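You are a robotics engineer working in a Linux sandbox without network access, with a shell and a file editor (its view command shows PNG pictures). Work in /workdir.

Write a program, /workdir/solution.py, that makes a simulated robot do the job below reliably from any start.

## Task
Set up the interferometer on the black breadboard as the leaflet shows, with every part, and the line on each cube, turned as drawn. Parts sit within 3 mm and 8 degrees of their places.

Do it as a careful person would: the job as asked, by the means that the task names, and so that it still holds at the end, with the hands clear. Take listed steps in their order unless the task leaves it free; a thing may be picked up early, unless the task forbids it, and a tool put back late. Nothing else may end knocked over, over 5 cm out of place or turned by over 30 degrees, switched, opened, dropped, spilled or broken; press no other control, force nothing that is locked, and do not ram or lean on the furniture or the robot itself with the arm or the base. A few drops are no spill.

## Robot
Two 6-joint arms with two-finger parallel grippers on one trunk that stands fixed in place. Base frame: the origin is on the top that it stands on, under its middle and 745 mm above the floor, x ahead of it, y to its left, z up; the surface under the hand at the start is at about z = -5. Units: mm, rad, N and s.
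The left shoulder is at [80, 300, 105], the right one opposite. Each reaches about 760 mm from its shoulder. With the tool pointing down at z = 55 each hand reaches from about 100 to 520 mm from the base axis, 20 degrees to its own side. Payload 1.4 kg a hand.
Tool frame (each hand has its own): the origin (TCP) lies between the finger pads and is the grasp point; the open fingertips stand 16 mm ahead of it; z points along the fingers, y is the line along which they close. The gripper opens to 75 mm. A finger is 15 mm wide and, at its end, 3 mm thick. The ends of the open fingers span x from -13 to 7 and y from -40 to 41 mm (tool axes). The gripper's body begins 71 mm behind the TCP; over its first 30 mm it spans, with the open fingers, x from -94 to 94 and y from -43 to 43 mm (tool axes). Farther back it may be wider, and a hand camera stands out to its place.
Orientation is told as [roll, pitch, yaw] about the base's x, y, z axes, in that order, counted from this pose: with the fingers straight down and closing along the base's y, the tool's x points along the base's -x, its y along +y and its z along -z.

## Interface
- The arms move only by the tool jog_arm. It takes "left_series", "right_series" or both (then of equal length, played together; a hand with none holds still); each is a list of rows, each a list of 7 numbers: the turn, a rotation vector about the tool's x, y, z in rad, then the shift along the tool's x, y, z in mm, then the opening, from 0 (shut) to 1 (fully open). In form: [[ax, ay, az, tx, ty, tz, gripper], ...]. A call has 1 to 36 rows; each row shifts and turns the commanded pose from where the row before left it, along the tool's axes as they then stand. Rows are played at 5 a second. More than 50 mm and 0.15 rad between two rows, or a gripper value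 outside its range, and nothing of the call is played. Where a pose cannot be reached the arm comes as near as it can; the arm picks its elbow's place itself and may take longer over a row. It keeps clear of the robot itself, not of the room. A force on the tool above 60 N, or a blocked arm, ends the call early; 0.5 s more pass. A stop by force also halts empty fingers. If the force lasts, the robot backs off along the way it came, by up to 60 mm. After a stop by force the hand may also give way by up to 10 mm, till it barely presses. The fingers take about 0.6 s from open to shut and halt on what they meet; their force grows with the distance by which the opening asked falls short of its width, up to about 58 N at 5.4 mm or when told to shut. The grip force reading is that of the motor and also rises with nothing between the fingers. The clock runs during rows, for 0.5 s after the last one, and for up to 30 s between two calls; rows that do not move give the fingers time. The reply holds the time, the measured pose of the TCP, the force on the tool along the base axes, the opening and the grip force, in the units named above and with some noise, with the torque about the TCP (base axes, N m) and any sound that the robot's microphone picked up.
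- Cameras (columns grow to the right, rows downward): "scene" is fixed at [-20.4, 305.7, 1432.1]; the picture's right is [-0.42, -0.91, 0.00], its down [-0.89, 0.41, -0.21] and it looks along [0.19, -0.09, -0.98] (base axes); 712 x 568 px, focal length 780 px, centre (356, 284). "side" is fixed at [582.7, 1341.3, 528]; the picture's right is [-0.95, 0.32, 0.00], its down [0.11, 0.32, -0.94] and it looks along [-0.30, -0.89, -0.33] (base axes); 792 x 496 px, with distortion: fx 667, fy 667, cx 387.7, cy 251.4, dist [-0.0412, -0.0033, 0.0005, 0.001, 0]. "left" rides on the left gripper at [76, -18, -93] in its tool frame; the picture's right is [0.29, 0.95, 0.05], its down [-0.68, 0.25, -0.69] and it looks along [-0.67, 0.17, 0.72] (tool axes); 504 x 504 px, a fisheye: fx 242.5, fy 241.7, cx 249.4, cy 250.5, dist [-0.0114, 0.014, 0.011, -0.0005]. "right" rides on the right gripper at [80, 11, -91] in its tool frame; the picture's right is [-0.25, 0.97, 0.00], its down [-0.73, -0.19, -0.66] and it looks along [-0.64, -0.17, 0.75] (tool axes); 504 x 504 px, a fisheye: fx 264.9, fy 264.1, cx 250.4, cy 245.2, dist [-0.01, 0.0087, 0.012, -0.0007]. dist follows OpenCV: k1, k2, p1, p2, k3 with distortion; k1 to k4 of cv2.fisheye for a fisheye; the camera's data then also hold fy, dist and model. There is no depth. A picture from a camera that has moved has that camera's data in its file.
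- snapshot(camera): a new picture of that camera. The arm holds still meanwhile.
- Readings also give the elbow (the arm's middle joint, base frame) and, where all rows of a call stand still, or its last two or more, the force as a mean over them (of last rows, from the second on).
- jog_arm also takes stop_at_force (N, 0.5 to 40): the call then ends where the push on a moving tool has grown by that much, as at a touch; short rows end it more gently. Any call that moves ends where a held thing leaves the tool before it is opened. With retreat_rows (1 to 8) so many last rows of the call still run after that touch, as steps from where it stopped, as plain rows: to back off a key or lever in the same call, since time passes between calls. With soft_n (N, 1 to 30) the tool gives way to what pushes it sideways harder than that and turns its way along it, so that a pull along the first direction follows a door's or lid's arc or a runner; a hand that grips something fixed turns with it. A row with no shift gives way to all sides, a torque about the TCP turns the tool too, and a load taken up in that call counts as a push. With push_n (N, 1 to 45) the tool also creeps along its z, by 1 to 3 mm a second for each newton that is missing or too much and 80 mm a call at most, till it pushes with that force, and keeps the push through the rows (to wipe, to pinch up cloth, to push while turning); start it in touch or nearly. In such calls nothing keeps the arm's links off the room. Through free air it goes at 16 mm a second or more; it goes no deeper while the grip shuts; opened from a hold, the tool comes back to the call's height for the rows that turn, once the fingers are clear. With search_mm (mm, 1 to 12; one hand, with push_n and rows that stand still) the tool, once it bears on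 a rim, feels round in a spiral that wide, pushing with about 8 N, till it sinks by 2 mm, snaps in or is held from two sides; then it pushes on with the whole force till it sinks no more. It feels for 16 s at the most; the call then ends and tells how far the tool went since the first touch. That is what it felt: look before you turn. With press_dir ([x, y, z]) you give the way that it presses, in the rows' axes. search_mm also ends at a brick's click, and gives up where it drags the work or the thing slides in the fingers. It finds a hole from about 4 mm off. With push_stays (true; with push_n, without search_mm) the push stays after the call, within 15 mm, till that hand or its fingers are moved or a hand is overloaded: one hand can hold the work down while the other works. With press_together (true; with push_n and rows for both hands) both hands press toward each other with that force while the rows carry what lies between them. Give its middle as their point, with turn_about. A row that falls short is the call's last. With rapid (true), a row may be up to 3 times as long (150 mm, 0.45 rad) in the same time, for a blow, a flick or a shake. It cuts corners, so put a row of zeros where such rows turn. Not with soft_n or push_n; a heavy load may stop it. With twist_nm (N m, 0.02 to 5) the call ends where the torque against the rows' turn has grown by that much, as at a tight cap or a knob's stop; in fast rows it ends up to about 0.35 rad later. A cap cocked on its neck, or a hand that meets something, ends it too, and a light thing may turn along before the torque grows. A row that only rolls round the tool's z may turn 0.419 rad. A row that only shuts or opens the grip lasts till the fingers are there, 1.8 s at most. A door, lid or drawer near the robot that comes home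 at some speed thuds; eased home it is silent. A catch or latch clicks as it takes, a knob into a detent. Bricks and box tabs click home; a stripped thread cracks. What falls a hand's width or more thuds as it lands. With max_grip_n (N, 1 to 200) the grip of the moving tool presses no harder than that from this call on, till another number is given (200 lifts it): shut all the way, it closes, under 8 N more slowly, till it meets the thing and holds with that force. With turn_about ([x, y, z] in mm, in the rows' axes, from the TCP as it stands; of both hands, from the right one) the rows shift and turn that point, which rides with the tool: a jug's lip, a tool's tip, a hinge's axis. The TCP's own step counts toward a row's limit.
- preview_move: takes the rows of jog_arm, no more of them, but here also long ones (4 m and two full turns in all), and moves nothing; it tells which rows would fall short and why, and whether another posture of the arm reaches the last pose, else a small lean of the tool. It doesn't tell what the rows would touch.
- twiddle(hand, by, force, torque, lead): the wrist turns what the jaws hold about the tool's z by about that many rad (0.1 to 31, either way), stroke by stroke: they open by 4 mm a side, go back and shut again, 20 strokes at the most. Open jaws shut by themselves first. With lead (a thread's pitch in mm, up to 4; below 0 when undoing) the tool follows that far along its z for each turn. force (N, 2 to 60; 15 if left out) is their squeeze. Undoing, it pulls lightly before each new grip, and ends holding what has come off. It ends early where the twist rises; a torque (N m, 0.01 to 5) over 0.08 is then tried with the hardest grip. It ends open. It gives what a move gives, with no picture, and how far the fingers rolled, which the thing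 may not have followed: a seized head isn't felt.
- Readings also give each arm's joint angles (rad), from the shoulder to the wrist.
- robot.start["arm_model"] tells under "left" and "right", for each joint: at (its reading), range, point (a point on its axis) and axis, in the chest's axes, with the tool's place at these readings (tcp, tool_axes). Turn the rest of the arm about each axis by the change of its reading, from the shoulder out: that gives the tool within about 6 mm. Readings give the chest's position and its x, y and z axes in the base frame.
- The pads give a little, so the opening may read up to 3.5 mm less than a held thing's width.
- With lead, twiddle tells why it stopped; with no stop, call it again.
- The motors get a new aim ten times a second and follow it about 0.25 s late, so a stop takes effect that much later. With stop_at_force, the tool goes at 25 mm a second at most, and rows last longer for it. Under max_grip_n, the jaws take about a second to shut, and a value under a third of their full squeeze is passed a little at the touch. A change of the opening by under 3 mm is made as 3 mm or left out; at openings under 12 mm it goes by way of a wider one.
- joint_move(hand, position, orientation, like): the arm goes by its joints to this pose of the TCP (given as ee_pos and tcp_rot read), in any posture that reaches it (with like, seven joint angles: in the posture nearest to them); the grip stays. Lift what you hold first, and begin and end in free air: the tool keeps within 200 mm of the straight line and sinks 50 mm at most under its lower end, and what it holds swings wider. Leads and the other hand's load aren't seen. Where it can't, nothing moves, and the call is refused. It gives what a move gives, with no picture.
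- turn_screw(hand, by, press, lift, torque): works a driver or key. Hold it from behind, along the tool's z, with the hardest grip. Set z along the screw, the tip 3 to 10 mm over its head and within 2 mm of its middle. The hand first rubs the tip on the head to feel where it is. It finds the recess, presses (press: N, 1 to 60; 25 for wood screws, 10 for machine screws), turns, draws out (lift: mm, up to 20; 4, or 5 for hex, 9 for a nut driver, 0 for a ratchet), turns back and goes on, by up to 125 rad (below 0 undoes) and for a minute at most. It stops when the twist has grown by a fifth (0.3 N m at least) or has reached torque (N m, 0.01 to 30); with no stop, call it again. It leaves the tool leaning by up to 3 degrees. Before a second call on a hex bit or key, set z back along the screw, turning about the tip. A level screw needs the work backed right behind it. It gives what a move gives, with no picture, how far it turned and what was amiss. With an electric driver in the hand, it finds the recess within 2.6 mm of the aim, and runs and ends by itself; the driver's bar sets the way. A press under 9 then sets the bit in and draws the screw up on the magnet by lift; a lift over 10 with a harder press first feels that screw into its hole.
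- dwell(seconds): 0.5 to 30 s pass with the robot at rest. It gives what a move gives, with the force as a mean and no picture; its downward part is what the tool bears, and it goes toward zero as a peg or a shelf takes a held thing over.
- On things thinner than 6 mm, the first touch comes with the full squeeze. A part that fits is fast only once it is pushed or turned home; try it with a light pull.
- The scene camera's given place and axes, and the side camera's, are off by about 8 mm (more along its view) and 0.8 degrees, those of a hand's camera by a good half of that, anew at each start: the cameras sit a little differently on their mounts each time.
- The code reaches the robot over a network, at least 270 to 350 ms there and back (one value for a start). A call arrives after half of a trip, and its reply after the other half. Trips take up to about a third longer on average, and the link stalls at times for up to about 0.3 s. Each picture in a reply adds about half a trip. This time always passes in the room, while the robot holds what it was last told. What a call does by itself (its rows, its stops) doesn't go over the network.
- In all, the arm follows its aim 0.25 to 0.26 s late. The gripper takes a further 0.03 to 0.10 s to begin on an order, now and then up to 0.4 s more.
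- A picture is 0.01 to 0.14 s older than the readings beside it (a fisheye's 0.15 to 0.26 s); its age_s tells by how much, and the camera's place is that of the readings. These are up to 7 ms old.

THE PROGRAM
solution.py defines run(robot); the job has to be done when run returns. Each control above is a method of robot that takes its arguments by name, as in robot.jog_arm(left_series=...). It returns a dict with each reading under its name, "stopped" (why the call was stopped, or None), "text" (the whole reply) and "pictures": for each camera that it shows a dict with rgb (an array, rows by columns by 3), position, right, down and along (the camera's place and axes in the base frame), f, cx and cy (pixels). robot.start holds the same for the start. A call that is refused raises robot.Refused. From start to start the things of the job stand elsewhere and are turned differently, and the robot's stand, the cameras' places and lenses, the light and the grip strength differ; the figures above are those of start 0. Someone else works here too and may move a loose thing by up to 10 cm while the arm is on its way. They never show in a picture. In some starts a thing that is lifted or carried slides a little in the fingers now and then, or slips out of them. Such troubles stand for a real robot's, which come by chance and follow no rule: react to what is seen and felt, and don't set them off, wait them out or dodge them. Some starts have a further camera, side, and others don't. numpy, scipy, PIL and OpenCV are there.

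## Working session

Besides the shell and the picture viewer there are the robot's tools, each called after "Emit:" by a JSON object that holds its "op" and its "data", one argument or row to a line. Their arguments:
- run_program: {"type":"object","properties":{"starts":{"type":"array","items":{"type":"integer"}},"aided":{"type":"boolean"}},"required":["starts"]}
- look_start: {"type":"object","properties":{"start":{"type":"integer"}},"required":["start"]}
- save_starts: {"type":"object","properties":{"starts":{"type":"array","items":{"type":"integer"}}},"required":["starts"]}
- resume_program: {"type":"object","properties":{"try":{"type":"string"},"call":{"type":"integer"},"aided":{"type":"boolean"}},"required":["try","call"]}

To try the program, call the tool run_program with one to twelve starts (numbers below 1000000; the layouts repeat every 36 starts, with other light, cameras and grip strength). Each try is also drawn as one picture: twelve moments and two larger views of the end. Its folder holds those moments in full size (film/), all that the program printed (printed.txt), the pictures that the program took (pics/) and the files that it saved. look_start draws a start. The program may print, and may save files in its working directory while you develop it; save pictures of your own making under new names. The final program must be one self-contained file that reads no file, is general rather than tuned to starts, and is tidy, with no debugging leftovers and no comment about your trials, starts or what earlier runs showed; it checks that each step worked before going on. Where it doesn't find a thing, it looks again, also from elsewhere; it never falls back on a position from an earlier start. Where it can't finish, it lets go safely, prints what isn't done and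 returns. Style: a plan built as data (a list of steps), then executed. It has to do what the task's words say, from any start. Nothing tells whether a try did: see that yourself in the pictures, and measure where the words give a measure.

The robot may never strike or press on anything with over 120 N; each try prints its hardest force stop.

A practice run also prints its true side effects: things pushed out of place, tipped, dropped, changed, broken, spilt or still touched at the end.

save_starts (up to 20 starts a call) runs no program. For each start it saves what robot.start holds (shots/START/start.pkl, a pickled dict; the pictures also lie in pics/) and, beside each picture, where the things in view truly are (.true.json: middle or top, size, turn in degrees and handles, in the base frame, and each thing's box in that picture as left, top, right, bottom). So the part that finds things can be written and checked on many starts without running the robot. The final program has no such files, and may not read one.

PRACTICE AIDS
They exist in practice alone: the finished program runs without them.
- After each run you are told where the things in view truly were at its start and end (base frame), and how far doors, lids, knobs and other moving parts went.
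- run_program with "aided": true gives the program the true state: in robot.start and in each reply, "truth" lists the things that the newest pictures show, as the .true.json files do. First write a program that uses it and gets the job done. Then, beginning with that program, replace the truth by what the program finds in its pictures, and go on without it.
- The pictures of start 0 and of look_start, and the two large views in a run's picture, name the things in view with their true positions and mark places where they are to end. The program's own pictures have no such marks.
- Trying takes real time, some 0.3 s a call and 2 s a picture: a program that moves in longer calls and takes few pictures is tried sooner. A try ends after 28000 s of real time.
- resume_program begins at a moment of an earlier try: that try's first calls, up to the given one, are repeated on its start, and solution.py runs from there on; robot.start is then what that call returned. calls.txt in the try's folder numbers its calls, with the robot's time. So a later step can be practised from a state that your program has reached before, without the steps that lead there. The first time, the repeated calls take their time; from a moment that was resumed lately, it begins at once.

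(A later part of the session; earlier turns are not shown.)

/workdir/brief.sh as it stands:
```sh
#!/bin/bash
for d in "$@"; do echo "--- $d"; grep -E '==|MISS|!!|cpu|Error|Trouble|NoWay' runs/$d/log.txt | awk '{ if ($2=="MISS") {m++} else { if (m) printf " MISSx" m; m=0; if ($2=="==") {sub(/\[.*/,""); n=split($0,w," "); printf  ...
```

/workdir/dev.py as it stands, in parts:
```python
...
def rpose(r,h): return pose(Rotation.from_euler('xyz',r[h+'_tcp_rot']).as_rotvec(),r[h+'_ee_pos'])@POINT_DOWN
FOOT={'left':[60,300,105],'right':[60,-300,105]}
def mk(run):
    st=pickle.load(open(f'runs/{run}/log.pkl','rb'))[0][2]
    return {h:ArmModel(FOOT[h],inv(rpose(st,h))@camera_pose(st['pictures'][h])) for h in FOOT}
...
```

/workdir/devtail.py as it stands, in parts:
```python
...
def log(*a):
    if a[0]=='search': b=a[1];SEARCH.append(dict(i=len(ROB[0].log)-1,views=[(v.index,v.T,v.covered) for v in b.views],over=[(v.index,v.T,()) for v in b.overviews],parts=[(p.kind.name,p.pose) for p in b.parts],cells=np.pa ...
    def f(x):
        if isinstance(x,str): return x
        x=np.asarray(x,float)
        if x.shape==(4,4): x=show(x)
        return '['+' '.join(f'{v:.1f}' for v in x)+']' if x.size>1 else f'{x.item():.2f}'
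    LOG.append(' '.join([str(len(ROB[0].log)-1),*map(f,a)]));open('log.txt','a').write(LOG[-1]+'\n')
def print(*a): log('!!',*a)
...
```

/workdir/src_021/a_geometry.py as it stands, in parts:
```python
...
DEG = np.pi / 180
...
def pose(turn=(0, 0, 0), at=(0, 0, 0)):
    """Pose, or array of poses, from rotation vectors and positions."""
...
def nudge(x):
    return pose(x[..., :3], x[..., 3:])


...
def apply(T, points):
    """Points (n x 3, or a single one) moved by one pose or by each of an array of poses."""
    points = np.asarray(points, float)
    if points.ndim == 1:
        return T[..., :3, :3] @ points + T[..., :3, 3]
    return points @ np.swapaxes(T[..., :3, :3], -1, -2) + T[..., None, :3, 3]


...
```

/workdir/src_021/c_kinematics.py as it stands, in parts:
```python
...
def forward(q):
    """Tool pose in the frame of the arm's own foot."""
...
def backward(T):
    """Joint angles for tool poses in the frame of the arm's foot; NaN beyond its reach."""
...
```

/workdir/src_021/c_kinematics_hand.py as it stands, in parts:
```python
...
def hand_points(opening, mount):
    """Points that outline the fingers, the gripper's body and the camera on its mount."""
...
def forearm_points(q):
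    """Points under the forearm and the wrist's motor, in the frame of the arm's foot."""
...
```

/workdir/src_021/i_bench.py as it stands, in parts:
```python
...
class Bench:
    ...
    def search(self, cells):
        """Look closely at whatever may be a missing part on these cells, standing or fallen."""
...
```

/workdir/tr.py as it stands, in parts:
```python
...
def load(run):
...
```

```bash
cd /workdir && ./brief.sh 023_start68 023_start36 023_start38 023_start39
```

```text
--- 023_start68
 | 161 platform l 5.88/-24 MISSx3 | 216 platform r 3.53/-24 MISSx1 | 249 plate-h l 4.07/-18 | 278 mirror l 2.77/-30 | 303 screen l 1.35/-30 | 326 mirror r 2.54/-24 MISSx1 | 358 lens l 3.79/6
370 !! Setback: the left arm was stopped: stopped in row 10 (left hand): the held thing left the tool; the commanded pose is now the measured one.
 | 399 lens l 3.80/6 MISSx2 | 446 laser l 5.36/-12 MISSx3 | 496 trap l 2.48/-24 | 524 cube r 13.06/-36 | 548 cube l 8.66/-24 MISSx14 | 695 plate l 6.94/-48
705 !! Setback: something is in the way of the hand at the plate.
 | 734 plate l 22.54/-54 | 757 cube l 5.40/-12
800 !! All parts are seated as drawn.
800 cpu 179.03 MB 724.38
--- 023_start36
 | 164 platform r 3.96/-36 | 193 platform l 5.86/-24 | 221 plate-h l 3.12/-30 | 243 trap l 2.99/-24 | 267 mirror l 3.06/6 MISSx1 | 297 screen l 1.20/-24 | 322 mirror r 6.98/-24 MISSx1 | 355 mirror l 0.81/-12 | 378 lens l 1.69/-18 | 399 laser l 4.00/-18 MISSx2 | 436 plate l 5.53/-24 | 457 cube r 16.02/-18 | 482 cube l 14.29/-42
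496 !! Setback: the left arm was stopped: out of reach.
 | 547 cube l 15.81/24 | 547 cube r 16.10/24 | 557 cube r 20.97/0 | 580 cube l 5.57/0
633 !! All parts are seated as drawn.
633 cpu 169.70 MB 766.53
--- 023_start38
 | 158 trap r 3.37/-24 MISSx1 | 190 mirror r 3.38/-18 MISSx1 | 219 platform r 2.17/-18 | 249 platform r 2.12/-30 MISSx1 | 280 plate-h r 5.82/-24
298 !! While carrying the plate holder: the right arm has no clear way.
306 !! While carrying the plate holder: the right arm has no clear way.
313 !! While carrying the plate holder: the right arm has no clear way.
320 !! While carrying the plate holder: the right arm has no clear way.
328 !! While carrying the plate holder: the right arm has no clear way.
334 !! While carrying the plate holder: the right arm was stopped: out of reach.
336 !! Setback: there is no place to put the plate holder.
 | 377 plate-h l 41.40/-108 | 422 plate-h l 15.55/-66
428 !! Setback: the plate holder isn't where it was expected.
 | 440 plate-h l 60.86/-132
455 !! While carrying the plate holder: the left arm was stopped: out of reach.
459 !! While carrying the plate holder: the left arm has no clear way.
463 !! While carrying the plate holder: the left arm was stopped: out of reach.
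471 !! While carrying the plate holder: the left arm has no clear way.
478 !! While carrying the plate holder: the left arm has no clear way.
480 !! While carrying the plate holder: the left arm has no clear way.
483 !! Setback: the left arm was stopped: stopped in row 4 (left hand): the arm was blocked (arm near the robot's body); the commanded pose is now the
 | 510 plate-h r 65.70/-55
532 !! Setback: the plate holder isn't where it was expected.
 | 569 plate-h r 52.26/-126 | 598 plate-h r 15.56/-66 | 619 plate-h l 3.24/-24 | 644 mirror l 2.52/-30 | 669 lens r 2.00/-12 | 693 laser l 3.17/-24 | 715 screen r 3.33/-36 | 741 plate r 4.91/-24 | 767 cube r 5.82/0 | 787 cube l 7.22/0
834 !! All parts are seated as drawn.
834 cpu 218.48 MB 711.60
--- 023_start39
 | 158 platform l 1.84/-30 MISSx1 | 185 platform r 3.85/-24 | 209 plate-h r 2.53/-6 | 229 trap l 5.66/-24 | 254 trap r 1.74/-18 | 284 mirror r 1.18/-24 | 307 screen r 1.02/-30 | 329 mirror r 1.60/-12 | 351 lens r 0.76/-24 | 371 laser l 5.49/-30 MISSx1 | 405 laser r 0.49/-30 MISSx1 | 436 plate r 6.62/0 | 457 cube r 5.86/-6 | 486 cube r 6.11/0
542 !! All parts are seated as drawn.
542 cpu 155.82 MB 739.05
```

Emit:
{"op": "run_program", "data": {
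  "starts": [40,41,42,45]
}}

```text
start 40: the program ran to its end; ended at 1280 s after 620 calls; force stops 0; side effects: none; picture: runs/024_start40/film.png
truly, at the start (base frame, mm): diode laser middle [455.0, -151.0, 35.0], turned 58.0 degrees; expander lens middle [363.0, -264.0, 37.0], turned 62.0 degrees; cube platform middle [500.0, 348.0, 24.0], turned 125.0 degrees; cube platform middle [450.0, 247.0, 24.0], turned 53.0 degrees; steering mirror middle [216.0, 47.0, 37.0], turned -119.0 degrees; steering mirror middle [493.0, 463.0, 37.0], turned -100.0 degrees; phase plate holder middle [437.0, 59.0, 23.0], turned 145.0 degrees; fringe screen middle [275.0, 416.0, 44.0], turned -135.0 degrees; beam trap middle [572.0, -243.0, 35.0], turned -150.0 degrees; beam splitter cube middle [366.0, -163.0, 5.0], turned 158.0 degrees; beam splitter cube middle [162.0, -150.0, 5.0], turned -83.0 degrees; phase plate middle [514.0, 190.0, 21.0], turned -55.0 degrees; objective cell middle [426.0, -267.0, 2.0], turned -132.0 degrees; cage rod middle [400.0, -409.0, 55.0], turned -100.0 degrees; cage rod middle [359.0, -402.0, 55.0], turned -100.0 degrees; cage rod middle [441.0, -416.0, 55.0], turned -100.0 degrees
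truly, at the end (base frame, mm): diode laser middle [261.0, 326.0, 52.0], turned -93.0 degrees; expander lens middle [258.0, 264.0, 54.0], turned 177.0 degrees; cube platform middle [256.0, 200.0, 41.0], turned 87.0 degrees; cube platform middle [340.0, 72.0, 41.0], turned -93.0 degrees; steering mirror middle [346.0, 199.0, 54.0], turned -47.0 degrees; steering mirror middle [249.0, 73.0, 54.0], turned 133.0 degrees; phase plate holder middle [342.0, 134.0, 40.0], turned 177.0 degrees; fringe screen middle [337.0, 8.0, 57.0], turned 178.0 degrees; beam trap middle [402.0, 69.0, 52.0], turned -90.0 degrees; beam splitter cube middle [256.0, 200.0, 80.0], turned -92.0 degrees; beam splitter cube middle [339.0, 72.0, 80.0], turned -93.0 degrees; phase plate middle [342.0, 134.0, 83.0], turned -3.0 degrees; cage base middle [239.0, -555.0, 4.0], turned -99.0 degrees; cage plate middle [180.0, -686.0, -2.0], turned -133.0 degrees; cage rod middle [317.0, -393.0, 55.0], turned -100.0 degrees; post stand middle [275.0, 416.0, 7.0], turned -94.0 degrees
620 !! All parts are seated as drawn. 620 cpu 182.17 MB 701.38

start 41: the program ran to its end; ended at 1281 s after 612 calls; force stops 0; side effects: none; picture: runs/024_start41/film.png
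truly, at the start (base frame, mm): diode laser middle [505.0, 30.0, 39.0], turned 46.0 degrees; expander lens middle [97.0, -131.0, 40.0], turned -55.0 degrees; cube platform middle [493.0, 358.0, 28.0], turned -67.0 degrees; cube platform middle [484.0, -380.0, 28.0], turned -73.0 degrees; steering mirror middle [332.0, 262.0, 40.0], turned 150.0 degrees; steering mirror middle [228.0, -396.0, 40.0], turned 120.0 degrees; phase plate holder middle [148.0, 135.0, 27.0], turned 8.0 degrees; fringe screen middle [379.0, 191.0, 46.0], turned 48.0 degrees; beam trap middle [94.0, 115.0, 38.0], turned 26.0 degrees; beam splitter cube middle [191.0, -143.0, 11.0], turned -175.0 degrees; beam splitter cube middle [478.0, -120.0, 11.0], turned 141.0 degrees; phase plate middle [537.0, -290.0, 25.0], turned 79.0 degrees; post stand middle [330.0, -285.0, 12.0], turned -129.0 degrees; post stand middle [379.0, 191.0, 12.0], turned -97.0 degrees; phase plate stand middle [537.0, -290.0, 7.0], turned -101.0 degrees; target cell middle [330.0, -488.0, 8.0], turned -82.0 degrees
truly, at the end (base frame, mm): diode laser middle [257.0, 118.0, 54.0], turned -92.0 degrees; expander lens middle [257.0, 62.0, 55.0], turned -177.0 degrees; cube platform middle [256.0, 4.0, 44.0], turned 178.0 degrees; cube platform middle [336.0, -113.0, 44.0], turned -89.0 degrees; steering mirror middle [339.0, 5.0, 55.0], turned -45.0 degrees; steering mirror middle [254.0, -114.0, 55.0], turned 135.0 degrees; phase plate holder middle [337.0, -55.0, 43.0], turned 2.0 degrees; fringe screen middle [336.0, -170.0, 58.0], turned 0.0 degrees; beam trap middle [393.0, -113.0, 54.0], turned -90.0 degrees; beam splitter cube middle [257.0, 4.0, 79.0], turned 88.0 degrees; beam splitter cube middle [337.0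, -113.0, 79.0], turned 91.0 degrees; phase plate middle [338.0, -55.0, 82.0], turned 2.0 degrees; lamp puck middle [195.0, -559.0, 14.0], turned -37.0 degrees; cage rod middle [262.0, -615.0, 65.0], turned -116.0 degrees; cage rod middle [301.0, -634.0, 65.0], turned -116.0 degrees; cage rod middle [340.0, -653.0, 65.0], turned -116.0 degrees
612 !! All parts are seated as drawn. 612 cpu 157.25 MB 727.97

start 42: the program ran to its end; ended at 1826 s after 911 calls; force stops 0; side effects: none; picture: runs/024_start42/film.png
truly, at the start (base frame, mm): diode laser middle [207.0, 20.0, 35.0], turned 30.0 degrees; expander lens middle [169.0, 347.0, 36.0], turned 43.0 degrees; cube platform middle [477.0, 114.0, 24.0], turned 167.0 degrees; cube platform middle [474.0, -17.0, 24.0], turned 24.0 degrees; steering mirror middle [584.0, 410.0, 36.0], turned 78.0 degrees; steering mirror middle [150.0, 116.0, 36.0], turned -104.0 degrees; phase plate holder middle [355.0, 567.0, 23.0], turned -55.0 degrees; fringe screen middle [403.0, 447.0, 43.0], turned 153.0 degrees; beam trap middle [421.0, 383.0, 34.0], turned 100.0 degrees; beam splitter cube middle [522.0, -116.0, 6.0], turned -11.0 degrees; beam splitter cube middle [140.0, -116.0, 6.0], turned 44.0 degrees; phase plate middle [291.0, -174.0, 21.0], turned 69.0 degrees; objective cell middle [415.0, -303.0, 3.0], turned -40.0 degrees; target cell middle [312.0, -332.0, 3.0], turned -85.0 degrees; cage rod middle [331.0, -428.0, 60.0], turned -103.0 degrees; cage rod middle [288.0, -417.0, 60.0], turned -103.0 degrees
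truly, at the end (base frame, mm): diode laser middle [266.0, 346.0, 51.0], turned -96.0 degrees; expander lens middle [260.0, 288.0, 52.0], turned -6.0 degrees; cube platform middle [326.0, 103.0, 40.0], turned -97.0 degrees; cube platform middle [255.0, 229.0, 40.0], turned 85.0 degrees; steering mirror middle [242.0, 109.0, 52.0], turned 129.0 degrees; steering mirror middle [340.0, 223.0, 52.0], turned -51.0 degrees; phase plate holder middle [332.0, 162.0, 39.0], turned -5.0 degrees; fringe screen middle [321.0, 44.0, 55.0], turned 175.0 degrees; beam trap middle [385.0, 97.0, 50.0], turned -95.0 degrees; beam splitter cube middle [256.0, 229.0, 77.0], turned -95.0 degrees; beam splitter cube middle [326.0, 102.0, 77.0], turned 83.0 degrees; phase plate middle [333.0, 162.0, 79.0], turned 175.0 degrees; cage plate middle [171.0, -681.0, 0.0], turned -91.0 degrees; cage rod middle [204.0, -397.0, 60.0], turned -103.0 degrees; cage rod middle [246.0, -407.0, 60.0], turned -103.0 degrees; cage rod middle [288.0, -417.0, 60.0], turned -103.0 degrees
911 !! All parts are seated as drawn. 911 cpu 241.81 MB 720.28

start 45: the program ran to its end; ended at 1530 s after 763 calls; force stops 0; side effects: none; picture: runs/024_start45/film.png
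truly, at the start (base frame, mm): diode laser middle [398.0, 211.0, 31.0], turned -102.0 degrees; expander lens middle [418.0, 6.0, 33.0], turned 62.0 degrees; cube platform middle [347.0, -139.0, 21.0], turned -72.0 degrees; cube platform middle [591.0, -215.0, 21.0], turned 68.0 degrees; steering mirror middle [144.0, 16.0, 33.0], turned 32.0 degrees; steering mirror middle [371.0, 377.0, 33.0], turned -25.0 degrees; phase plate holder middle [177.0, 201.0, 20.0], turned 1.0 degrees; fringe screen middle [288.0, 294.0, 39.0], turned -136.0 degrees; beam trap middle [114.0, -108.0, 31.0], turned -94.0 degrees; beam splitter cube middle [382.0, -357.0, 3.0], turned 107.0 degrees; beam splitter cube middle [461.0, -103.0, 3.0], turned 123.0 degrees; phase plate middle [313.0, -291.0, 18.0], turned 99.0 degrees; phase plate stand middle [313.0, -291.0, -1.0], turned -81.0 degrees; post stand middle [288.0, 294.0, 5.0], turned -83.0 degrees; post stand middle [329.0, -206.0, 5.0], turned -86.0 degrees; target cell middle [343.0, -408.0, 0.0], turned -84.0 degrees
truly, at the end (base frame, mm): diode laser middle [221.0, 178.0, 47.0], turned -87.0 degrees; expander lens middle [225.0, 120.0, 48.0], turned 4.0 degrees; cube platform middle [229.0, 62.0, 37.0], turned -85.0 degrees; cube platform middle [319.0, -50.0, 37.0], turned 91.0 degrees; steering mirror middle [235.0, -58.0, 48.0], turned 139.0 degrees; steering mirror middle [313.0, 69.0, 48.0], turned -41.0 degrees; phase plate holder middle [315.0, 9.0, 36.0], turned 4.0 degrees; fringe screen middle [322.0, -109.0, 51.0], turned -175.0 degrees; beam trap middle [376.0, -46.0, 47.0], turned -87.0 degrees; beam splitter cube middle [229.0, 61.0, 73.0], turned 95.0 degrees; beam splitter cube middle [319.0, -50.0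, 73.0], turned -89.0 degrees; phase plate middle [315.0, 9.0, 76.0], turned -176.0 degrees; cage rod middle [294.0, -537.0, 60.0], turned -97.0 degrees; lamp puck middle [241.0, -427.0, 5.0], turned -99.0 degrees; cage rod middle [339.0, -543.0, 60.0], turned -97.0 degrees; cage rod middle [384.0, -549.0, 60.0], turned -97.0 degrees
763 !! All parts are seated as drawn. 763 cpu 168.03 MB 720.08
```

```bash
cd /workdir && ./brief.sh 024_start40 024_start41 024_start42 024_start45; sed -n '/^280 ==/,/^377 ==/p' runs/023_start38/log.txt | cut -c1-170 | head -50
```

```text
--- 024_start40
 | 146 plate-h l 3.91/-24 | 168 mirror l 0.99/-24 MISSx1 | 198 platform l 1.20/-18 | 226 platform l 4.66/-12 | 248 trap r 3.58/-36 MISSx2 | 288 screen l 1.12/-24 | 311 mirror l 2.43/-18 | 335 lens r 9.01/0 | 357 lens l 0.57/-12 | 381 laser r 10.01/-18
401 !! Setback: the laser isn't where it was expected.
 | 433 laser r 45.61/78 | 461 laser l 20.94/48 | 485 laser l 0.87/-12 | 511 plate l 5.60/-30 | 530 cube l 6.03/-6 | 552 cube r 10.00/-18 | 572 cube l 5.42/-6
620 !! All parts are seated as drawn.
620 cpu 182.17 MB 701.38
--- 024_start41
 | 150 platform l 4.42/-24 MISSx3 | 197 platform r 4.45/-30 | 221 plate-h r 3.61/-30 | 243 trap r 6.10/-36 MISSx1 | 271 mirror l 5.18/-30 | 296 mirror r 0.81/-30 | 321 screen r 2.19/-42 MISSx3 | 369 lens r 1.37/-24 MISSx6 | 435 laser r 5.64/-36 MISSx1 | 461 laser l 0.93/-36 | 488 mirror r 3.10/-24 | 512 cube r 5.98/-12 | 539 cube l 14.00/-30 | 562 plate r 7.58/-30
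612 !! All parts are seated as drawn.
612 cpu 157.25 MB 727.97
--- 024_start42
 | 161 platform l 4.57/-18 MISSx36
455 !! Setback: the platform isn't where it was expected.
 | 500 platform r 7.05/-36 MISSx1 | 535 platform r 40.71/78 | 581 platform r 3.33/-42 MISSx3 | 632 plate-h l 5.37/-18 | 654 trap l 4.21/-24 | 676 mirror l 0.80/-18 | 697 screen l 1.20/-30 | 718 mirror l 4.33/-36 | 745 lens l 3.68/6 | 767 laser l 0.81/-12 | 790 plate l 5.07/-30 | 812 cube l 6.44/0 | 834 cube r 11.72/-36 | 855 cube l 9.90/-12
911 !! All parts are seated as drawn.
911 cpu 241.81 MB 720.28
--- 024_start45
 | 164 platform r 4.46/-18 MISSx7 | 245 plate-h l 3.66/-24 | 270 lens r 1.60/-30 | 300 platform r 5.36/-30
309 !! Setback: something is in the way of the hand at the platform.
 | 341 platform r 6.33/-36 MISSx4 | 399 trap l 2.22/-24 | 430 mirror l 1.61/-18 MISSx1 | 458 screen l 1.90/-30 | 482 mirror l 4.14/0 | 506 laser l 3.13/-12 MISSx12 | 639 laser l 0.59/-18 | 659 plate r 2.61/-24 | 684 cube r 9.42/-36 | 710 cube r 6.15/0
763 !! All parts are seated as drawn.
763 cpu 168.03 MB 720.08
280 == plate holder right 5.82 42.15 -24.00 57.89 [95.0 157.1 -5.4]
283 look 2.62 [0.0 0.0 1.8 -0.6 0.0 -0.6]
284 down [0.4 0.0 -0.4 -0.6 -1.9 -1.1]
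288 closed -0.75 [0.3 -0.1 -1.0 -0.0 0.8 0.5]
290 held [2.5 6.1] [0.5 0.0 0.1 0.3 0.0 1.6] [0.5 0.3 -1.6]
290 berth 0.00 31.85
298 !! While carrying the plate holder: the right arm has no clear way.
298 berth 3.00 31.85
306 !! While carrying the plate holder: the right arm has no clear way.
306 berth 3.00 31.85
313 !! While carrying the plate holder: the right arm has no clear way.
313 berth 3.00 31.85
320 !! While carrying the plate holder: the right arm has no clear way.
320 berth 3.00 31.85
328 !! While carrying the plate holder: the right arm has no clear way.
328 berth 6.93 0.00
334 !! While carrying the plate holder: the right arm was stopped: out of reach.
336 !! Setback: there is no place to put the plate holder.
368 confirm trap [5.2 1.9 3.0] [-0.0 -0.0 -90.2 99.7 75.0 4.0]
368 confirm plate holder [0.2 0.4 3.0] [0.0 0.0 171.4 -203.7 -203.6 -12.5]
368 confirm platform [5.0 2.0 4.0] [0.0 0.0 91.0 -24.8 -75.1 3.7]
368 confirm lens [7.3 2.8 4.0] [-0.0 -0.0 -156.8 409.3 -183.7 -12.3]
368 confirm mirror [5.1 1.7 3.0] [0.0 0.0 -44.5 -24.9 12.8 4.0]
368 confirm platform [5.6 1.8 3.0] [0.0 0.0 90.4 99.8 12.7 4.0]
377 admit plate holder 5.64 1.00 [84.8 115.8 1.0] 88.29 0.00 1.00
377 == plate holder left 41.40 42.15 -108.00 48.21 [85.1 144.3 0.2]
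```

```bash
cd /workdir && cat > t60.py <<'E'
import pickle,sys,numpy as np
L=pickle.load(open(f'runs/{sys.argv[1]}/log.pkl','rb'))
for i in range(int(sys.argv[2]),int(sys.argv[3])):
    n,k,r=L[i]
    if n=='snapshot': continue
    h='left' if 'left_series' in k else 'right'
    t=r['text']
    if n=='preview_move': print(i,n,len(k[h+'_series']),t[:330].replace('\n',' '))
    else: print(i,n,len(k[h+'_series']),r[h+'_ee_pos'],r[h+'_joint angles'],r['stopped'],[l[:260] for l in t.split('\n') if 'reach' in l])
E
python3 t60.py 023_start38 281 295; python3 t60.py 023_start38 332 338; cat src/c_kinematics.py src/c_kinematics_hand.py
```

```text
281 preview_move 17 every row is in reach
282 jog_arm 17 [95.7, 162.6, 119.7] [1.497, 0.478, 0.0, 1.278, 0.911, 1.604, 0.093] None []
284 jog_arm 15 [94.4, 161.7, 60.4] [1.497, 0.501, 0.0, 1.475, 0.707, 1.587, 0.054] None []
285 jog_arm 8 [94.9, 161.6, 57.8] [1.497, 0.501, 0.0, 1.487, 0.691, 1.59, 0.052] None []
286 jog_arm 9 [93.8, 162.0, 58.4] [1.499, 0.499, 0.0, 1.485, 0.693, 1.59, 0.051] None []
287 jog_arm 9 [92.9, 161.8, 59.1] [1.503, 0.501, 0.0, 1.48, 0.698, 1.59, 0.051] None []
288 jog_arm 3 [92.1, 162.1, 59.4] [1.504, 0.501, 0.0, 1.482, 0.698, 1.592, 0.051] None []
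289 jog_arm 10 [96.3, 160.6, 97.6] [1.494, 0.492, 0.0, 1.339, 0.86, 1.59, 0.051] None []
291 preview_move 16 right hand would fall short: row 3 (row 3: the arm would meet the other arm; short by 37.0 mm and 0.0 rad; another posture of the arm reaches the last pose)
292 preview_move 18 right hand would fall short: row 3 (row 3: the arm would meet the other arm; short by 33.0 mm and 0.0 rad; another posture of the arm reaches the last pose)
293 preview_move 19 right hand would fall short: row 3 (row 3: the arm would meet the other arm; short by 36.0 mm and 0.0 rad; another posture of the arm reaches the last pose)
294 preview_move 26 right hand would fall short: row 3, 4 (row 3: the arm would meet the other arm; short by 36.0 mm and 0.0 rad; another posture of the arm reaches the last pose)
332 preview_move 24 right hand would fall short: row 2, 3 (row 2: the arm would meet the other arm; short by 40.0 mm and 0.0 rad; another posture of the arm reaches the last pose)
333 preview_move 22 every row is in reach
334 jog_arm 23 [97.0, 159.9, 141.0] [1.492, 0.494, 0.0, 1.164, 1.026, 1.59, 0.049] None ['right hand out of reach, approached as far as the arm can: row 3 (row 3: the arm would meet the other arm; short by 40.0 mm and 0.0 rad)']
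335 jog_arm 3 [97.0, 160.3, 139.3] [1.492, 0.499, 0.0, 1.162, 1.026, 1.59, 0.049] None []
336 jog_arm 3 [96.4, 160.5, 139.5] [1.494, 0.499, 0.0, 1.162, 1.026, 1.59, 0.049] None []
337 preview_move 33 every row is in reach
# ---------------------------------------------------------------- kinematics

# The arm with all angles zero: upper arm upright, forearm and tool straight ahead.
SHOULDER, UPPER_ARM, FOREARM, WRIST = 20, 264, (245, 60), 74
WRIST_TO_TCP = np.array([44, 0, 166.2])
JOINT_AXES = np.array([EZ, EY, EY, EY, EZ, EX])
JOINT_POINTS = np.cumsum([[0, 0, 0], [SHOULDER, 0, 0], [0, 0, UPPER_ARM],
                          [FOREARM[0], 0, FOREARM[1]], [WRIST, 0, 0], [0, 0, 0]], axis=0)
TOOL_AT_ZERO = pose(EY * np.pi / 2, JOINT_POINTS[-1]) @ pose(at=WRIST_TO_TCP)
JOINT_LOW = np.array([-2.58, -0.85, -1.535, -1.535, -1.535, -2.059])
JOINT_HIGH = np.array([2.58, 2.059, 1.483, 1.535, 1.535, 2.059])
POINT_DOWN = spin(EY, np.pi)

# How far friction makes each joint trail its command, and its gear play.
DRAG = np.array([0.28, 0.66, 0.52, 0.53, 0.56, 0.38]) * DEG
PLAY = np.array([0.14, 0.04, 0.02, 0.03, 0.09, 0.04]) * DEG
# A joint that has less far to go is left where it is.
LEAST_TURN = np.array([0.03, 0.15, 0.15, 0.15, 0.15, 0.15]) * DEG
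# How far each joint gives for one N m.
GIVE = np.array([0, 0.06, 0.12, 0.06, 0.38, 0]) * DEG
# Covariance of a calibrated hand camera's pose, and of the scene camera's given pose.
ARM_NOISE = np.diag([0.09 * DEG] * 3 + [0.35] * 3) ** 2
SCENE_NOISE = np.diag([0.6 * DEG] * 3 + [7, 7, 14]) ** 2


def forward(q):
    """Tool pose in the frame of the arm's own foot."""
    T = np.eye(4)
    for i, (axis, point) in enumerate(zip(JOINT_AXES, JOINT_POINTS)):
        step = spin(axis, q[..., i])
        step[..., :3, 3] = point - step[..., :3, :3] @ point
        T = T @ step
    return T @ TOOL_AT_ZERO


def backward(T):
    """Joint angles for tool poses in the frame of the arm's foot; NaN beyond its reach."""
    wrist = apply(T, -WRIST_TO_TCP)
    swing = np.arctan2(wrist[..., 1], wrist[..., 0])
    R = spin(EZ, -swing) @ T
    yaw = np.arcsin(np.clip(R[..., 1, 2], -1, 1))
    pitch = np.arctan2(-R[..., 2, 2], R[..., 0, 2])
    out = norm(wrist[..., :2], axis=-1) - SHOULDER - WRIST * np.cos(pitch)
    up = wrist[..., 2] + WRIST * np.sin(pitch)
    a, b, c = UPPER_ARM, np.hypot(*FOREARM), np.hypot(out, up)
    with np.errstate(invalid="ignore"):
        shoulder = np.arctan2(out, up) - np.arccos((a * a + c * c - b * b) / (2 * a * c))
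        elbow = np.arcsin((a * a + b * b - c * c) / (2 * a * b)) + np.arctan2(*FOREARM[::-1])
    R = spin(EZ, -yaw) @ spin(EY, -pitch) @ R
    roll = np.arctan2(R[..., 2, 1], R[..., 1, 1])
    return np.stack([swing, shoulder, elbow, pitch - shoulder - elbow, yaw, roll], -1)


def joint_room(q):
    """Angle left to a joint limit, a stretched elbow or a wrist over the foot; negative if out of reach."""
    forearm = q[..., 1] + q[..., 2]
    out = (SHOULDER + UPPER_ARM * np.sin(q[..., 1]) + FOREARM[0] * np.cos(forearm) + FOREARM[1] * np.sin(forearm)
           + WRIST * np.cos(forearm + q[..., 3]))
    limits = np.minimum(q - JOINT_LOW, JOINT_HIGH - q).min(-1)
    return np.nan_to_num(np.min([limits, (q[..., 2] + 1.15) / 2, (out - 80) / 300], 0), nan=-1.0)


def sag(q):
    """How far each joint gives, unseen by its motor, under the weight of the links beyond it."""
    pitch, yaw = q[..., 1:4].sum(-1), q[..., 4]
    at_wrist = np.cos(pitch) * (1.1 + 0.95 * np.cos(yaw))
    at_elbow = at_wrist + 5.25 * np.cos(q[..., 1] + q[..., 2] - 0.24)
    at_shoulder = at_elbow + 8.5 * np.sin(q[..., 1])
    sideways = -0.96 * np.sin(pitch) * np.sin(yaw)
    return np.stack([0 * yaw, at_shoulder, at_elbow, at_wrist, sideways, 0 * yaw], -1) * GIVE


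class ArmModel:
    """Where tool and hand camera truly are for given joint angles."""

    # Spread of each error: foot tilt, foot shift, joint zeros, camera turn and camera shift.
    SPREAD = np.r_[np.array([0.4, 1.2]) * DEG, [0.7] * 3, np.array([1.2, 0.7, 1.2, 2.5, 2, 2.5]) * DEG,
                   [0.35 * DEG] * 3, [3.5, 3.5, 6]]

    def __init__(self, foot, mount):
        self.foot = np.asarray(foot, float)
        self.given_mount = mount
        self.set_errors(np.zeros(len(self.SPREAD)))

    def set_errors(self, errors):
        self.errors = errors
        self.base = pose([*errors[:2], 0], self.foot + errors[2:5])
        self.zeros = errors[5:11]
        self.mount = self.given_mount @ nudge(errors[11:])

    def tool(self, q):
        return self.base @ forward(q + self.zeros + sag(q))

    def angles(self, T):
        q = backward(inv(self.base) @ T) - self.zeros
        return q - sag(q - sag(q))


# Sections through a finger, in the tool frame: z, lowest and highest x, thickness.
FINGER = np.array([(15.5, -4, 7, 3), (0, -18, 9.5, 7), (-20, -38, 12.5, 12), (-32, -56, 14, 17),
                   (-52, -100, 17, 25), (-68, -100, 18, 25)])
FULL_OPENING = 75.5


def hand_hulls(opening):
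    """Corners of convex pieces that together cover the fingers and the gripper's body."""
    hulls = [grid((-94, 13), (-45, 45), (-85, -66)), grid((-75, -13), (-31, 31), (-150, -85))]
    for side in (-1, 1):
        sections = [grid((back, front), side * (opening / 2 + np.array([0, thick])), [z])
                    for z, back, front, thick in FINGER]
        hulls += [np.vstack(pair) for pair in zip(sections, sections[1:])]
    return hulls


def finger_points(opening):
    """Points on the inner faces of the fingers' ends."""
    return np.vstack([grid(np.linspace(*(np.interp(-z, -FINGER[:, 0], FINGER[:, i]) for i in (1, 2)), 9),
                           (-opening / 2, opening / 2), [z]) for z in np.arange(15.5, -40, -4)])


def hand_points(opening, mount):
    """Points that outline the fingers, the gripper's body and the camera on its mount."""
    points = [grid(np.linspace(-94, 13, 7), np.linspace(-45, 45, 6), [-67]),
              apply(mount, grid((-22, 0, 22), (-22, 0, 22), (-34, -12, 10))),
              np.linspace((13, 0, -100), mount[:3, 3], 5)]
    for z in (15.5, 10, 5, 0, -6, -13, -20, -25, -30, -35, -39, -44, -48, -52):
        back, front, thick = (np.interp(-z, -FINGER[:, 0], column) for column in FINGER.T[1:])
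        outer = opening / 2 + thick
        points += [grid((back, front), (-outer, outer), [z]), grid([back], (-opening / 2, opening / 2), [z])]
    return np.vstack(points)


def forearm_points(q):
    """Points under the forearm and the wrist's motor, in the frame of the arm's foot."""
    wrist = forward(q * [1, 1, 1, 1, 0, 0])
    forearm = forward(q * [1, 1, 1, 0, 0, 0])
    return np.concatenate([apply(wrist, grid((-142, -110), (-30, 30), (-134, -195))),
                           apply(forearm, grid([5], (-45, 45), (-240, -320, -400)))], -2)
```

```bash
cd /workdir && cat > t61.py <<'E'
# gather poses accepted / refused by the robot's self check
from dev import *
import glob,re,collections
OK=[];BAD=[];C=collections.Counter()
for d in sorted(glob.glob('runs/019_*')+glob.glob('runs/02[0-9]_*')):
    try: L=pickle.load(open(d+'/log.pkl','rb'))
    except Exception as e: continue
    T={h:rpose(L[0][2],h) for h in FOOT};op={h:75 for h in FOOT}
    for i,(n,k,r) in enumerate(L):
        if n not in('jog_arm','preview_move'): continue
        h='left' if 'left_series' in k else 'right';P=[];t=T[h]
        for row in k[h+'_series']: t=t@nudge(np.array(row[:6]));P.append(t)
        m=re.search(r'\(row (\d+): ([^;]*);',r['text'])
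        Q=backward(inv(pose(at=FOOT[h]))@np.array(P));o='left' if h=='right' else 'right';qo=backward(inv(pose(at=FOOT[o]))@T[o])
        if m: j=int(m[1])-1;C[n,m[2]]+=1;BAD.append((d,i,n,h,m[2],Q[j],qo,row[6]));Q=Q[:j]
        if i>3: OK+=[(h,q,qo,row[6]) for q in Q]
        if n=='jog_arm': T[h]=rpose(r,h) if (m or r['stopped']) else t
    del L
pickle.dump((OK,BAD),open('b/self.pkl','wb'));print(len(OK),C)
E
OMP_NUM_THREADS=1 python3 t61.py
```

```text
162556 Counter({('preview_move', 'the arm would meet the other arm'): 75, ('preview_move', "the arm would meet the robot's body"): 71, ('jog_arm', "the arm would meet the robot's body"): 3, ('jog_arm', 'the arm would meet the other arm'): 2, ('jog_arm', 'joint 3 at its end (1 is at the shoulder)'): 1})
```

```bash
cd /workdir && cat > t62.py <<'E'
from dev import *
OK,BAD=pickle.load(open('b/self.pkl','rb'))
M={h:m.given_mount for h,m in mk('023_start38').items()}
def pts(h,q,op):
    F=pose(at=FOOT[h]);return np.concatenate([apply(F@forward(q),hand_points(op,M[h])),apply(F,forearm_points(q))],-2)
def seg(P,a,b):
    a,b=np.array(a,float),np.array(b,float);s=np.clip((P-a)@(b-a)/((b-a)@(b-a)),0,1);return norm(P-a-s[...,None]*(b-a),axis=-1)
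def dist(h,q,op=60):
    P=pts(h,q,op);s=1 if h=='right' else -1
    d=seg(P,(58,320*s,105),(64,256*s,361));m=seg(P,(0,0,0),(0,0,900))
    return d.min(-1),m.min(-1),np.take_along_axis(P[...,2],m.argmin(-1)[...,None],-1)[...,0],m.argmin(-1)
last=None
for d,i,n,h,why,q,qo,g in BAD:
    x=dist(h,q);key=(d,why)
    if key!=last or n=='jog_arm': print(d,i,n[:3],h[0],why[-9:],(q/DEG).round(),np.round(x),(qo/DEG).round()[:2])
    last=key
for h in FOOT:
    Q=np.array([q for hh,q,_,_ in OK if hh==h]);Q=Q[np.isfinite(Q).all(1)];X=np.concatenate([np.array(dist(h,c)).T for c in np.array_split(Q,40)])
    print(h,len(Q),np.sort(X[:,0])[[0,5,20,50,100,300]],np.sort(X[:,1])[[0,5,20,50,100,300,1000]])
    for lo in range(0,400,50): m=(X[:,2]>=lo)&(X[:,2]<lo+50);print(lo,np.sort(X[m,1])[[0,5,20]].round(),end=' ')
    print()
E
OMP_NUM_THREADS=1 python3 t62.py
```

```text
runs/019_start10 418 pre l other arm [-88.  20. -28.  57.  -6.  28.] [ 39.  35. 386. 167.] [-96. -14.]
runs/019_start10 419 pre l ot's body [-99.  11.  27.  56.  66.  76.] [196.  47. 220. 166.] [-96. -14.]
runs/019_start10 420 pre l other arm [-81.  34. -35.  47. -21.  21.] [  9.  68. 336. 168.] [-96. -14.]
runs/019_start11 127 pre r other arm [ 77.  28. -44.  68.  28.  49.] [ 54.  46. 358.  45.] [ 95. -14.]
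runs/019_start11 430 pre l ot's body [-37. -14.  57.  62.  -9. -80.] [369. 108. 140.  60.] [-96. -14.]
runs/019_start11 733 pre l other arm [-72.  32. -43.  55. -35.  -5.] [ 57. 104. 267.  42.] [-94. -14.]
runs/019_start4 761 pre r other arm [ 74.  31. -43.  56.  16.  50.] [ 51. 101. 358. 171.] [ 96. -15.]
runs/019_start6 150 pre l other arm [-72.  34. -46.  56. -35.  -5.] [ 54. 107. 355. 168.] [-95. -13.]
runs/020_start7 133 pre r other arm [ 78.  31. -49.  69.  17.   2.] [ 40.  64. 279.  60.] [ 95. -13.]
runs/020_start7 135 jog r other arm [ 79.  31. -34.  60.  16.   2.] [ 36.  68. 220.  60.] [ 95. -13.]
runs/022_start47 419 pre l ot's body [-100.   18.  -25.   72.   19.  -49.] [ 95.  46. 261.  41.] [-96. -14.]
runs/022_start51 123 pre r other arm [ 76.  28. -37.  54.  15.  50.] [ 42.  91. 376. 170.] [ 96. -15.]
runs/023_start36 493 jog l ot's body [-77.  33.  -5.  47. -41.  72.] [ 84.  86. 296. 168.] [-95. -15.]
runs/023_start36 496 jog l ot's body [-77.  33.  -4.  45. -41.  72.] [ 88.  87. 256. 167.] [-95. -15.]
runs/023_start38 291 pre r other arm [ 86.  31. -37.  70.  -1.   3.] [ 25.  33. 224.  60.] [ 96. -13.]
runs/023_start38 334 jog r other arm [ 86.  32. -38.  71.  -1.   3.] [ 24.  35. 224.  60.] [ 96. -13.]
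runs/023_start38 455 jog l shoulder) [ -4. -36.  86. -15.   2.  -3.] [532. 259. 199. 167.] [-96. -13.]
runs/023_start38 456 pre l ot's body [-86.  14.  28.   6. -24.  26.] [122.  43. 202. 166.] [-96. -13.]
runs/023_start38 463 jog l ot's body [-71. -19.  62.   3. -17.  10.] [286.  70. 146. 152.] [-96. -13.]
runs/023_start68 400 pre l ot's body [ 56. -19.  45.  72.  -2. -19.] [547. 300. 190.  60.] [-95. -14.]
runs/024_start41 118 pre r other arm [ 77.  25. -35.  62.  31.  50.] [ 54.  46. 346.  45.] [ 95. -15.]
left 88531 [47.24 56.14 57.67 60.62 64.35 77.56] [26.79 26.82 28.93 30.82 33.61 41.56 51.57]Traceback (most recent call last):
  File "/workdir/t62.py", line 20, in <module>
    for lo in range(0,400,50): m=(X[:,2]>=lo)&(X[:,2]<lo+50);print(lo,np.sort(X[m,1])[[0,5,20]].round(),end=' ')
                                                                      ~~~~~~~~~~~~~~~^^^^^^^^^^
IndexError: index 20 is out of bounds for axis 0 with size 9
```

```bash
cd /workdir && sed -n '/^161 ==/,/^500 ==/p' runs/024_start42/log.txt | cut -c1-130 | awk 'NR<26 || /berth|!!|look|admit/' | head -48; echo; sed -n '/^158 ==/,/^313 ==/p' runs/022_start47/log.txt | cut -c1-130 | awk 'NR<18 || /berth|!!|look|admit/'; cat src/g_search.py | sed -n '/^def fit_near/,$p'
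```

```text
161 == platform left 4.57 33.20 -18.00 55.97 [477.1 114.4 -2.6]
164 look 2.53 [0.0 0.0 0.8 -0.4 -0.2 -0.3]
165 down [0.1 -0.0 -0.0 0.2 -1.2 0.8]
167 closed -0.80 [0.0 -0.1 -0.2 0.1 0.4 0.6]
169 held [3.1 5.7] [0.3 -0.0 -0.2 -0.1 0.5 1.5] [0.5 0.1 -1.4]
169 berth 0.00 32.25
172 held [2.5 4.2] [-3.4 0.0 0.5 0.7 0.3 2.2] [0.3 3.6 -2.2]
175 over [-0.1 0.2 1.0] [0.2 0.8 -0.3]
176 lower 25.25 [-0.3 -0.5 31.2]
176 MISS
179 held [4.0 4.6] [1.4 -0.0 -1.0 0.1 0.0 0.1] [-0.2 -1.7 -0.1]
182 over [-0.4 0.2 2.3] [-0.4 -0.9 0.0]
183 lower 25.25 [-0.2 -0.2 30.9]
183 MISS
186 held [4.4 4.7] [-0.4 0.0 -0.2 0.2 0.0 0.7] [0.0 0.3 -0.7]
190 over [0.1 0.1 2.5] [-0.0 0.2 0.1]
191 lower 25.25 [0.2 -0.2 29.9]
191 MISS
194 held [4.8 4.8] [-0.2 0.0 -0.0 -0.0 0.0 -0.1] [0.0 0.2 0.1]
197 over [-0.3 0.1 1.2] [0.0 0.7 -0.3]
198 lower 25.25 [0.5 -0.2 30.2]
198 MISS
201 held [4.8 4.8] [-0.1 0.0 -0.1 0.0 0.0 0.1] [-0.0 0.1 -0.1]
206 over [-0.0 0.4 2.7] [0.2 0.2 -0.4]
207 lower 25.25 [-0.6 0.5 30.3]
274 berth 3.00 32.25
381 berth 3.00 32.25
455 look 0.40 [0.0 0.0 -9.2 1.0 -3.2 0.0]
455 !! Setback: the platform isn't where it was expected.
500 admit platform 2.24 0.94 [272.2 1.0 9.4] 77.64 0.00 1.00
500 admit platform 0.63 0.22 [-24.8 721.5 -28.5] 5.78 0.00 0.00

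158 == platform left 2.51 34.39 -24.00 63.31 [347.8 250.7 -1.8]
161 look 2.25 [0.0 0.0 1.7 -0.9 0.3 -0.5]
162 down [-0.1 0.3 0.0 0.8 1.1 -0.7]
164 closed -0.89 [-0.1 0.3 0.1 1.2 0.4 1.5]
166 held [2.5 4.9] [1.2 -0.0 -1.2 -0.4 0.2 -0.5] [0.6 -1.3 0.7]
166 berth 0.00 33.40
169 held [4.3 4.8] [-1.5 0.0 0.1 0.0 0.2 0.0] [0.2 1.7 0.0]
173 over [-0.2 0.3 0.1] [1.0 0.7 -0.1]
174 lower 26.40 [0.1 0.3 33.1]
174 MISS
177 held [4.5 4.6] [-0.2 0.0 -0.5 0.0 -0.0 0.0] [0.0 0.0 -0.0]
183 over [-0.6 0.3 1.5] [0.4 0.0 -0.3]
184 lower 26.40 [0.9 0.8 32.8]
184 MISS
187 held [4.6 4.7] [0.0 0.0 -0.3 0.0 0.0 0.0] [-0.0 -0.1 -0.0]
191 over [-0.0 -0.4 3.6] [-0.3 -0.1 -0.3]
192 lower 26.40 [0.3 -1.0 32.7]
291 berth 3.00 33.40
313 look 2.19 [0.0 0.0 -2.2 -0.7 -0.3 0.3]
def fit_near(kind, size, views, T, reach):
    """Pose of a part that may have been shifted within reach of T, and turned a little."""
    turns = spin(EZ, np.arange(-12, 13, 4) * DEG) @ pose(turn_of(T))
    fits = [refine(kind.shape, size, start, views, (0, 0, 0.1, reach / 3, reach / 3, 0.5), reaches=(3, 2, 1.5, 1.5))
            for _, start in [(0, T)] + best_matches(kind, size, views, turns, patch_round(T[:3, 3], reach, 1), 2)]
    return max(fits, key=lambda fit: outline_match(kind.shape, size, fit, views))


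def fit_held(kind, size, view, T, downs, leeway):
    """Pose, in the tool frame, of a part that was at T and may since have rolled, or slid in one of these directions."""
    moves = nudge(grid(np.arange(-8, 9, 2) * DEG, [0], [0], [0], [0], np.arange(-6, 16, 1.5)))
    fits = []
    for frame in spin(EY, downs):
        starts = frame @ moves @ inv(frame) @ T
        fits += [refine(kind.shape, size, start, [view], (0.015, 0, 0.01, leeway, 0.3, 1.5), frame, (3, 2, 1.5, 1.5))
                 for start in [T, *starts[np.argsort(-match(kind.shape, size, starts, [view]))[:8]]]]
    return max(fits, key=lambda fit: outline_match(kind.shape, size, fit, [view]) * (1 - 0.12 * ramp(norm(fit - T), 1, 6)))


def find_blobs(paint, radius, views, points, count):
    """Those of the points where the views best agree on a lump of this paint and radius."""
    votes, voters = np.zeros(len(points)), np.full(len(points), 0.5)
    for view in views:
        sums = cv2.integral(view.paints[paint] * ((view.bare_table == 0) | (paint == "tinge")), sdepth=cv2.CV_32F) / 255
        scale = view.lens.focal[0] / norm(points - view.T[:3, 3], axis=1)
        seen = view.shows(points) & (scale > 0.4) & (scale < 2)
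        pixels, scale = view.project(points[seen]), scale[seen]
        inner, outer = (sample(sums, pixels[:, None] + half[:, None, None] * grid((-1, 1), (-1, 1)), border=cv2.BORDER_REPLICATE)
                        @ (1, -1, -1, 1) / (4 * half ** 2) for half in (radius * scale, 2 * radius * scale))
        votes[seen] += scale * np.maximum(inner - outer, 0) ** 0.3
        voters[seen] += scale
    points, scores = points[votes > 0.2 * voters], (votes / voters)[votes > 0.2 * voters]
    around = KDTree(points).query_ball_point(points, 9)
    return peaks_among(points, scores * [s >= scores[near].max() for s, near in zip(scores, around)], 12, count)


def fit_tumbled(kind, size, views, place):
    """Pose of a part that lies anyhow, with its mark near a place."""
    chance = np.random.default_rng(0)
    turns = pose(Rotation.random(int(350 * kind.period), chance).as_rotvec()) @ pose(at=-size * np.array(kind.mark.centre))
    found = best_matches(kind, size, views, turns, place + grid(*[(-4, 0, 4)] * 3), 60)
    for spread, count in ((1, 40), (0.7, 20), (0.4, 6)):
        trials = [about(place, nudge(chance.normal(0, spread * np.repeat([0.12, 2.5], 3), (250, 6)))) @ T for _, T in found]
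        scores = [match(kind.shape, size, poses, views) for poses in trials]
        found = sorted([(s.max(), poses[s.argmax()]) for s, poses in zip(scores, trials)], key=lambda e: -e[0])[:count]
    fits = [refine(kind.shape, size, T, views, np.repeat([0.1, 3], 3), pose(at=place)) for _, T in found]
    return max(fits, key=lambda fit: outline_match(kind.shape, size, fit, views) * match(kind.shape, size, fit, views)[0])
```

```bash
cd /workdir && cat vw.py; OMP_NUM_THREADS=1 python3 vw.py 024_start42:164,169,172,194 022_start47:161,166,169,187; cat src/b_shapes_kit.py
```

```text
from tr import *
import sys
def crops(run,idx,n=300,w=110):
    L=pickle.load(open(f'runs/{run}/log.pkl','rb'));D=pickle.load(open(f'runs/{run}/dump.pkl','rb'));ims=[]
    for d in D['dump']:
        if d['i'] in idx:
            j,T,cov=d['views'][0];p=list(L[j][2]['pictures'].values())[0];v=View(p,T,cov)
            t=[(t['yaw'],t['tilt']) for t in L[j][2].get('truth',[]) if NAME.get(t['name'])==d['kind']]
            ims.append(overlay(v,KINDS[d['kind']].shape,d['size'],d['fit'],n,w,f"{j} {t}"))
    return ims
if __name__=='__main__':
    ims=[]
    for a in sys.argv[1:]:
        r,i=a.split(':');ims+=crops(r,[int(x) for x in i.split(',')],330)
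    cam.sheet(ims,4)
# The kit at nominal size. Each part's origin is under its foot and its x is its optical axis.
POST_RADIUS = 6.0


def post(top):
    return pillar((0, top), POST_RADIUS, "steel", detail=3)


def cube(body, top):
    return Shape(box(24.9, 24.9, (0, 25.3), body), box(24.6, 24.6, (25.3, 25.5), top),
                 box(29.5, 3.2, (25.5, 25.7), "ink", EZ * 45 * DEG), gap=2.8)


SHAPES = {
    "laser": Shape(post(52), box(21.1, 25.2, (51.4, 84.6), "black"), barrel((-26.5, 20.5), 8.4, "red"),
                   barrel((20.5, 28.5), 6, "brass"), box((-8, 5), 4, (84.6, 85), "yellow")),
    "lens": Shape(post(53), barrel((-5, 5), 17.6, "blue"), barrel((-5, 5), 11.7, None)),
    "mirror": Shape(post(53), box((-5.6, 2.5), 35, (52.5, 87.5), "black"),
                    box((4.7, 9.1), 34.8, (52.6, 87.4), "black"), barrel((9.1, 11.1), 12.6, "steel"),
                    barrel((-16.5, -5.6), 4.5, "brass", 11, 81), barrel((-16.5, -5.6), 4.5, "brass", -11, 59)),
    "trap": Shape(post(58), barrel((-14.6, 10.7), 14, "black"), barrel((10.7, 17), 14.3, "yellow"),
                  barrel((9, 17), 7.8, None)),
    "platform": Shape(post(52), box(34.4, 34.4, (51.2, 57.3), "alloy"),
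                      box(34.4, 34.4, (57.3, 63), "alloy"), box(27, 27, (57.3, 63), None)),
    "plate holder": Shape(post(47), box(14.6, 44.6, (46.2, 50), "green"),
                          box(14.6, 44.6, (50, 60.9), "green"), box(7, 37.2, (50, 60.9), None)),
    "screen": Shape(post(45), box(12, 21.4, (44.4, 51.4), "black"), box(4, 47.8, (50.4, 93.7), "card")),
    "cube": cube("glass", "white"),
    "plate": Shape(box(5.8, 35.4, (0, 45.8), "orange"), barrel((-2.9, 2.9), 9.5, None, z=20)),
}

# A way to grip a part: along which of its axes, how wide it is there, where, and how unwelcome that is.
Pinch = namedtuple("Pinch", "axis width centre price")
# A patch of paint that gives a part away: its centre and radius, and how near it comes to the part's axis.
Mark = namedtuple("Mark", "paint centre radius reach")
# A kind of part; it looks the same after a turn by its period.
Kind = namedtuple("Kind", "name shape period count mark pinches")
KINDS = {name: Kind(name, SHAPES[name], period * DEG, count, Mark(*mark), [Pinch(*pinch) for pinch in pinches])
         for name, period, count, mark, *pinches in [
    ("laser", 360, 1, ("red", (-5, 0, 70), 20, 18), (EY, 26, (0, 0, 70), 0), (EX, 56, (1, 0, 70), 4)),
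    ("lens", 180, 1, ("blue", (0, 0, 70), 17, 14), (EX, 10, (0, 0, 76), 0), (EY, 36, (0, 0, 70), 4)),
    ("mirror", 360, 2, ("black", (0, 0, 71), 17, 9), (EY, 36, (1, 0, 72), 0), (EX, 28, (-2.7, 4, 76), 14)),
    ("trap", 360, 1, ("yellow", (14, 0, 70), 13, 17), (EX, 32, (1, 0, 70), 0), (EY, 28, (0, 0, 70), 4)),
    ("platform", 90, 2, ("alloy", (0, 0, 58), 17, 8), (EY, 35, (0, 0, 57), 0), (EX, 35, (0, 0, 57), 0)),
    ("plate holder", 180, 1, ("green", (0, 0, 54), 17, 6), (EX, 15, (0, 0, 54), 0), (EY, 45, (0, 0, 54), 1)),
    ("screen", 180, 1, ("card", (0, 0, 73), 20, 5), (EX, 4, (0, 0, 72), 0), (EY, 48, (0, 0, 72), 14)),
    ("cube", 180, 2, ("alloy", (0, 0, 25), 10, 5), (EY, 25, (0, 0, 18), 0), (EX, 25, (0, 0, 18), 0)),
    ("plate", 180, 1, ("orange", (0, 0, 24), 19, 11), (EX, 6, (0, 0, 37), 0), (EY, 36, (0, 0, 35), 2)),
]}
# A cube that has fallen over doesn't show a bright top, only the tinge of its glass.
FALLEN_CUBE = KINDS["cube"]._replace(shape=cube("tinge", "shade"), mark=Mark("tinge", (0, 0, 12.7), 12, 5))
```

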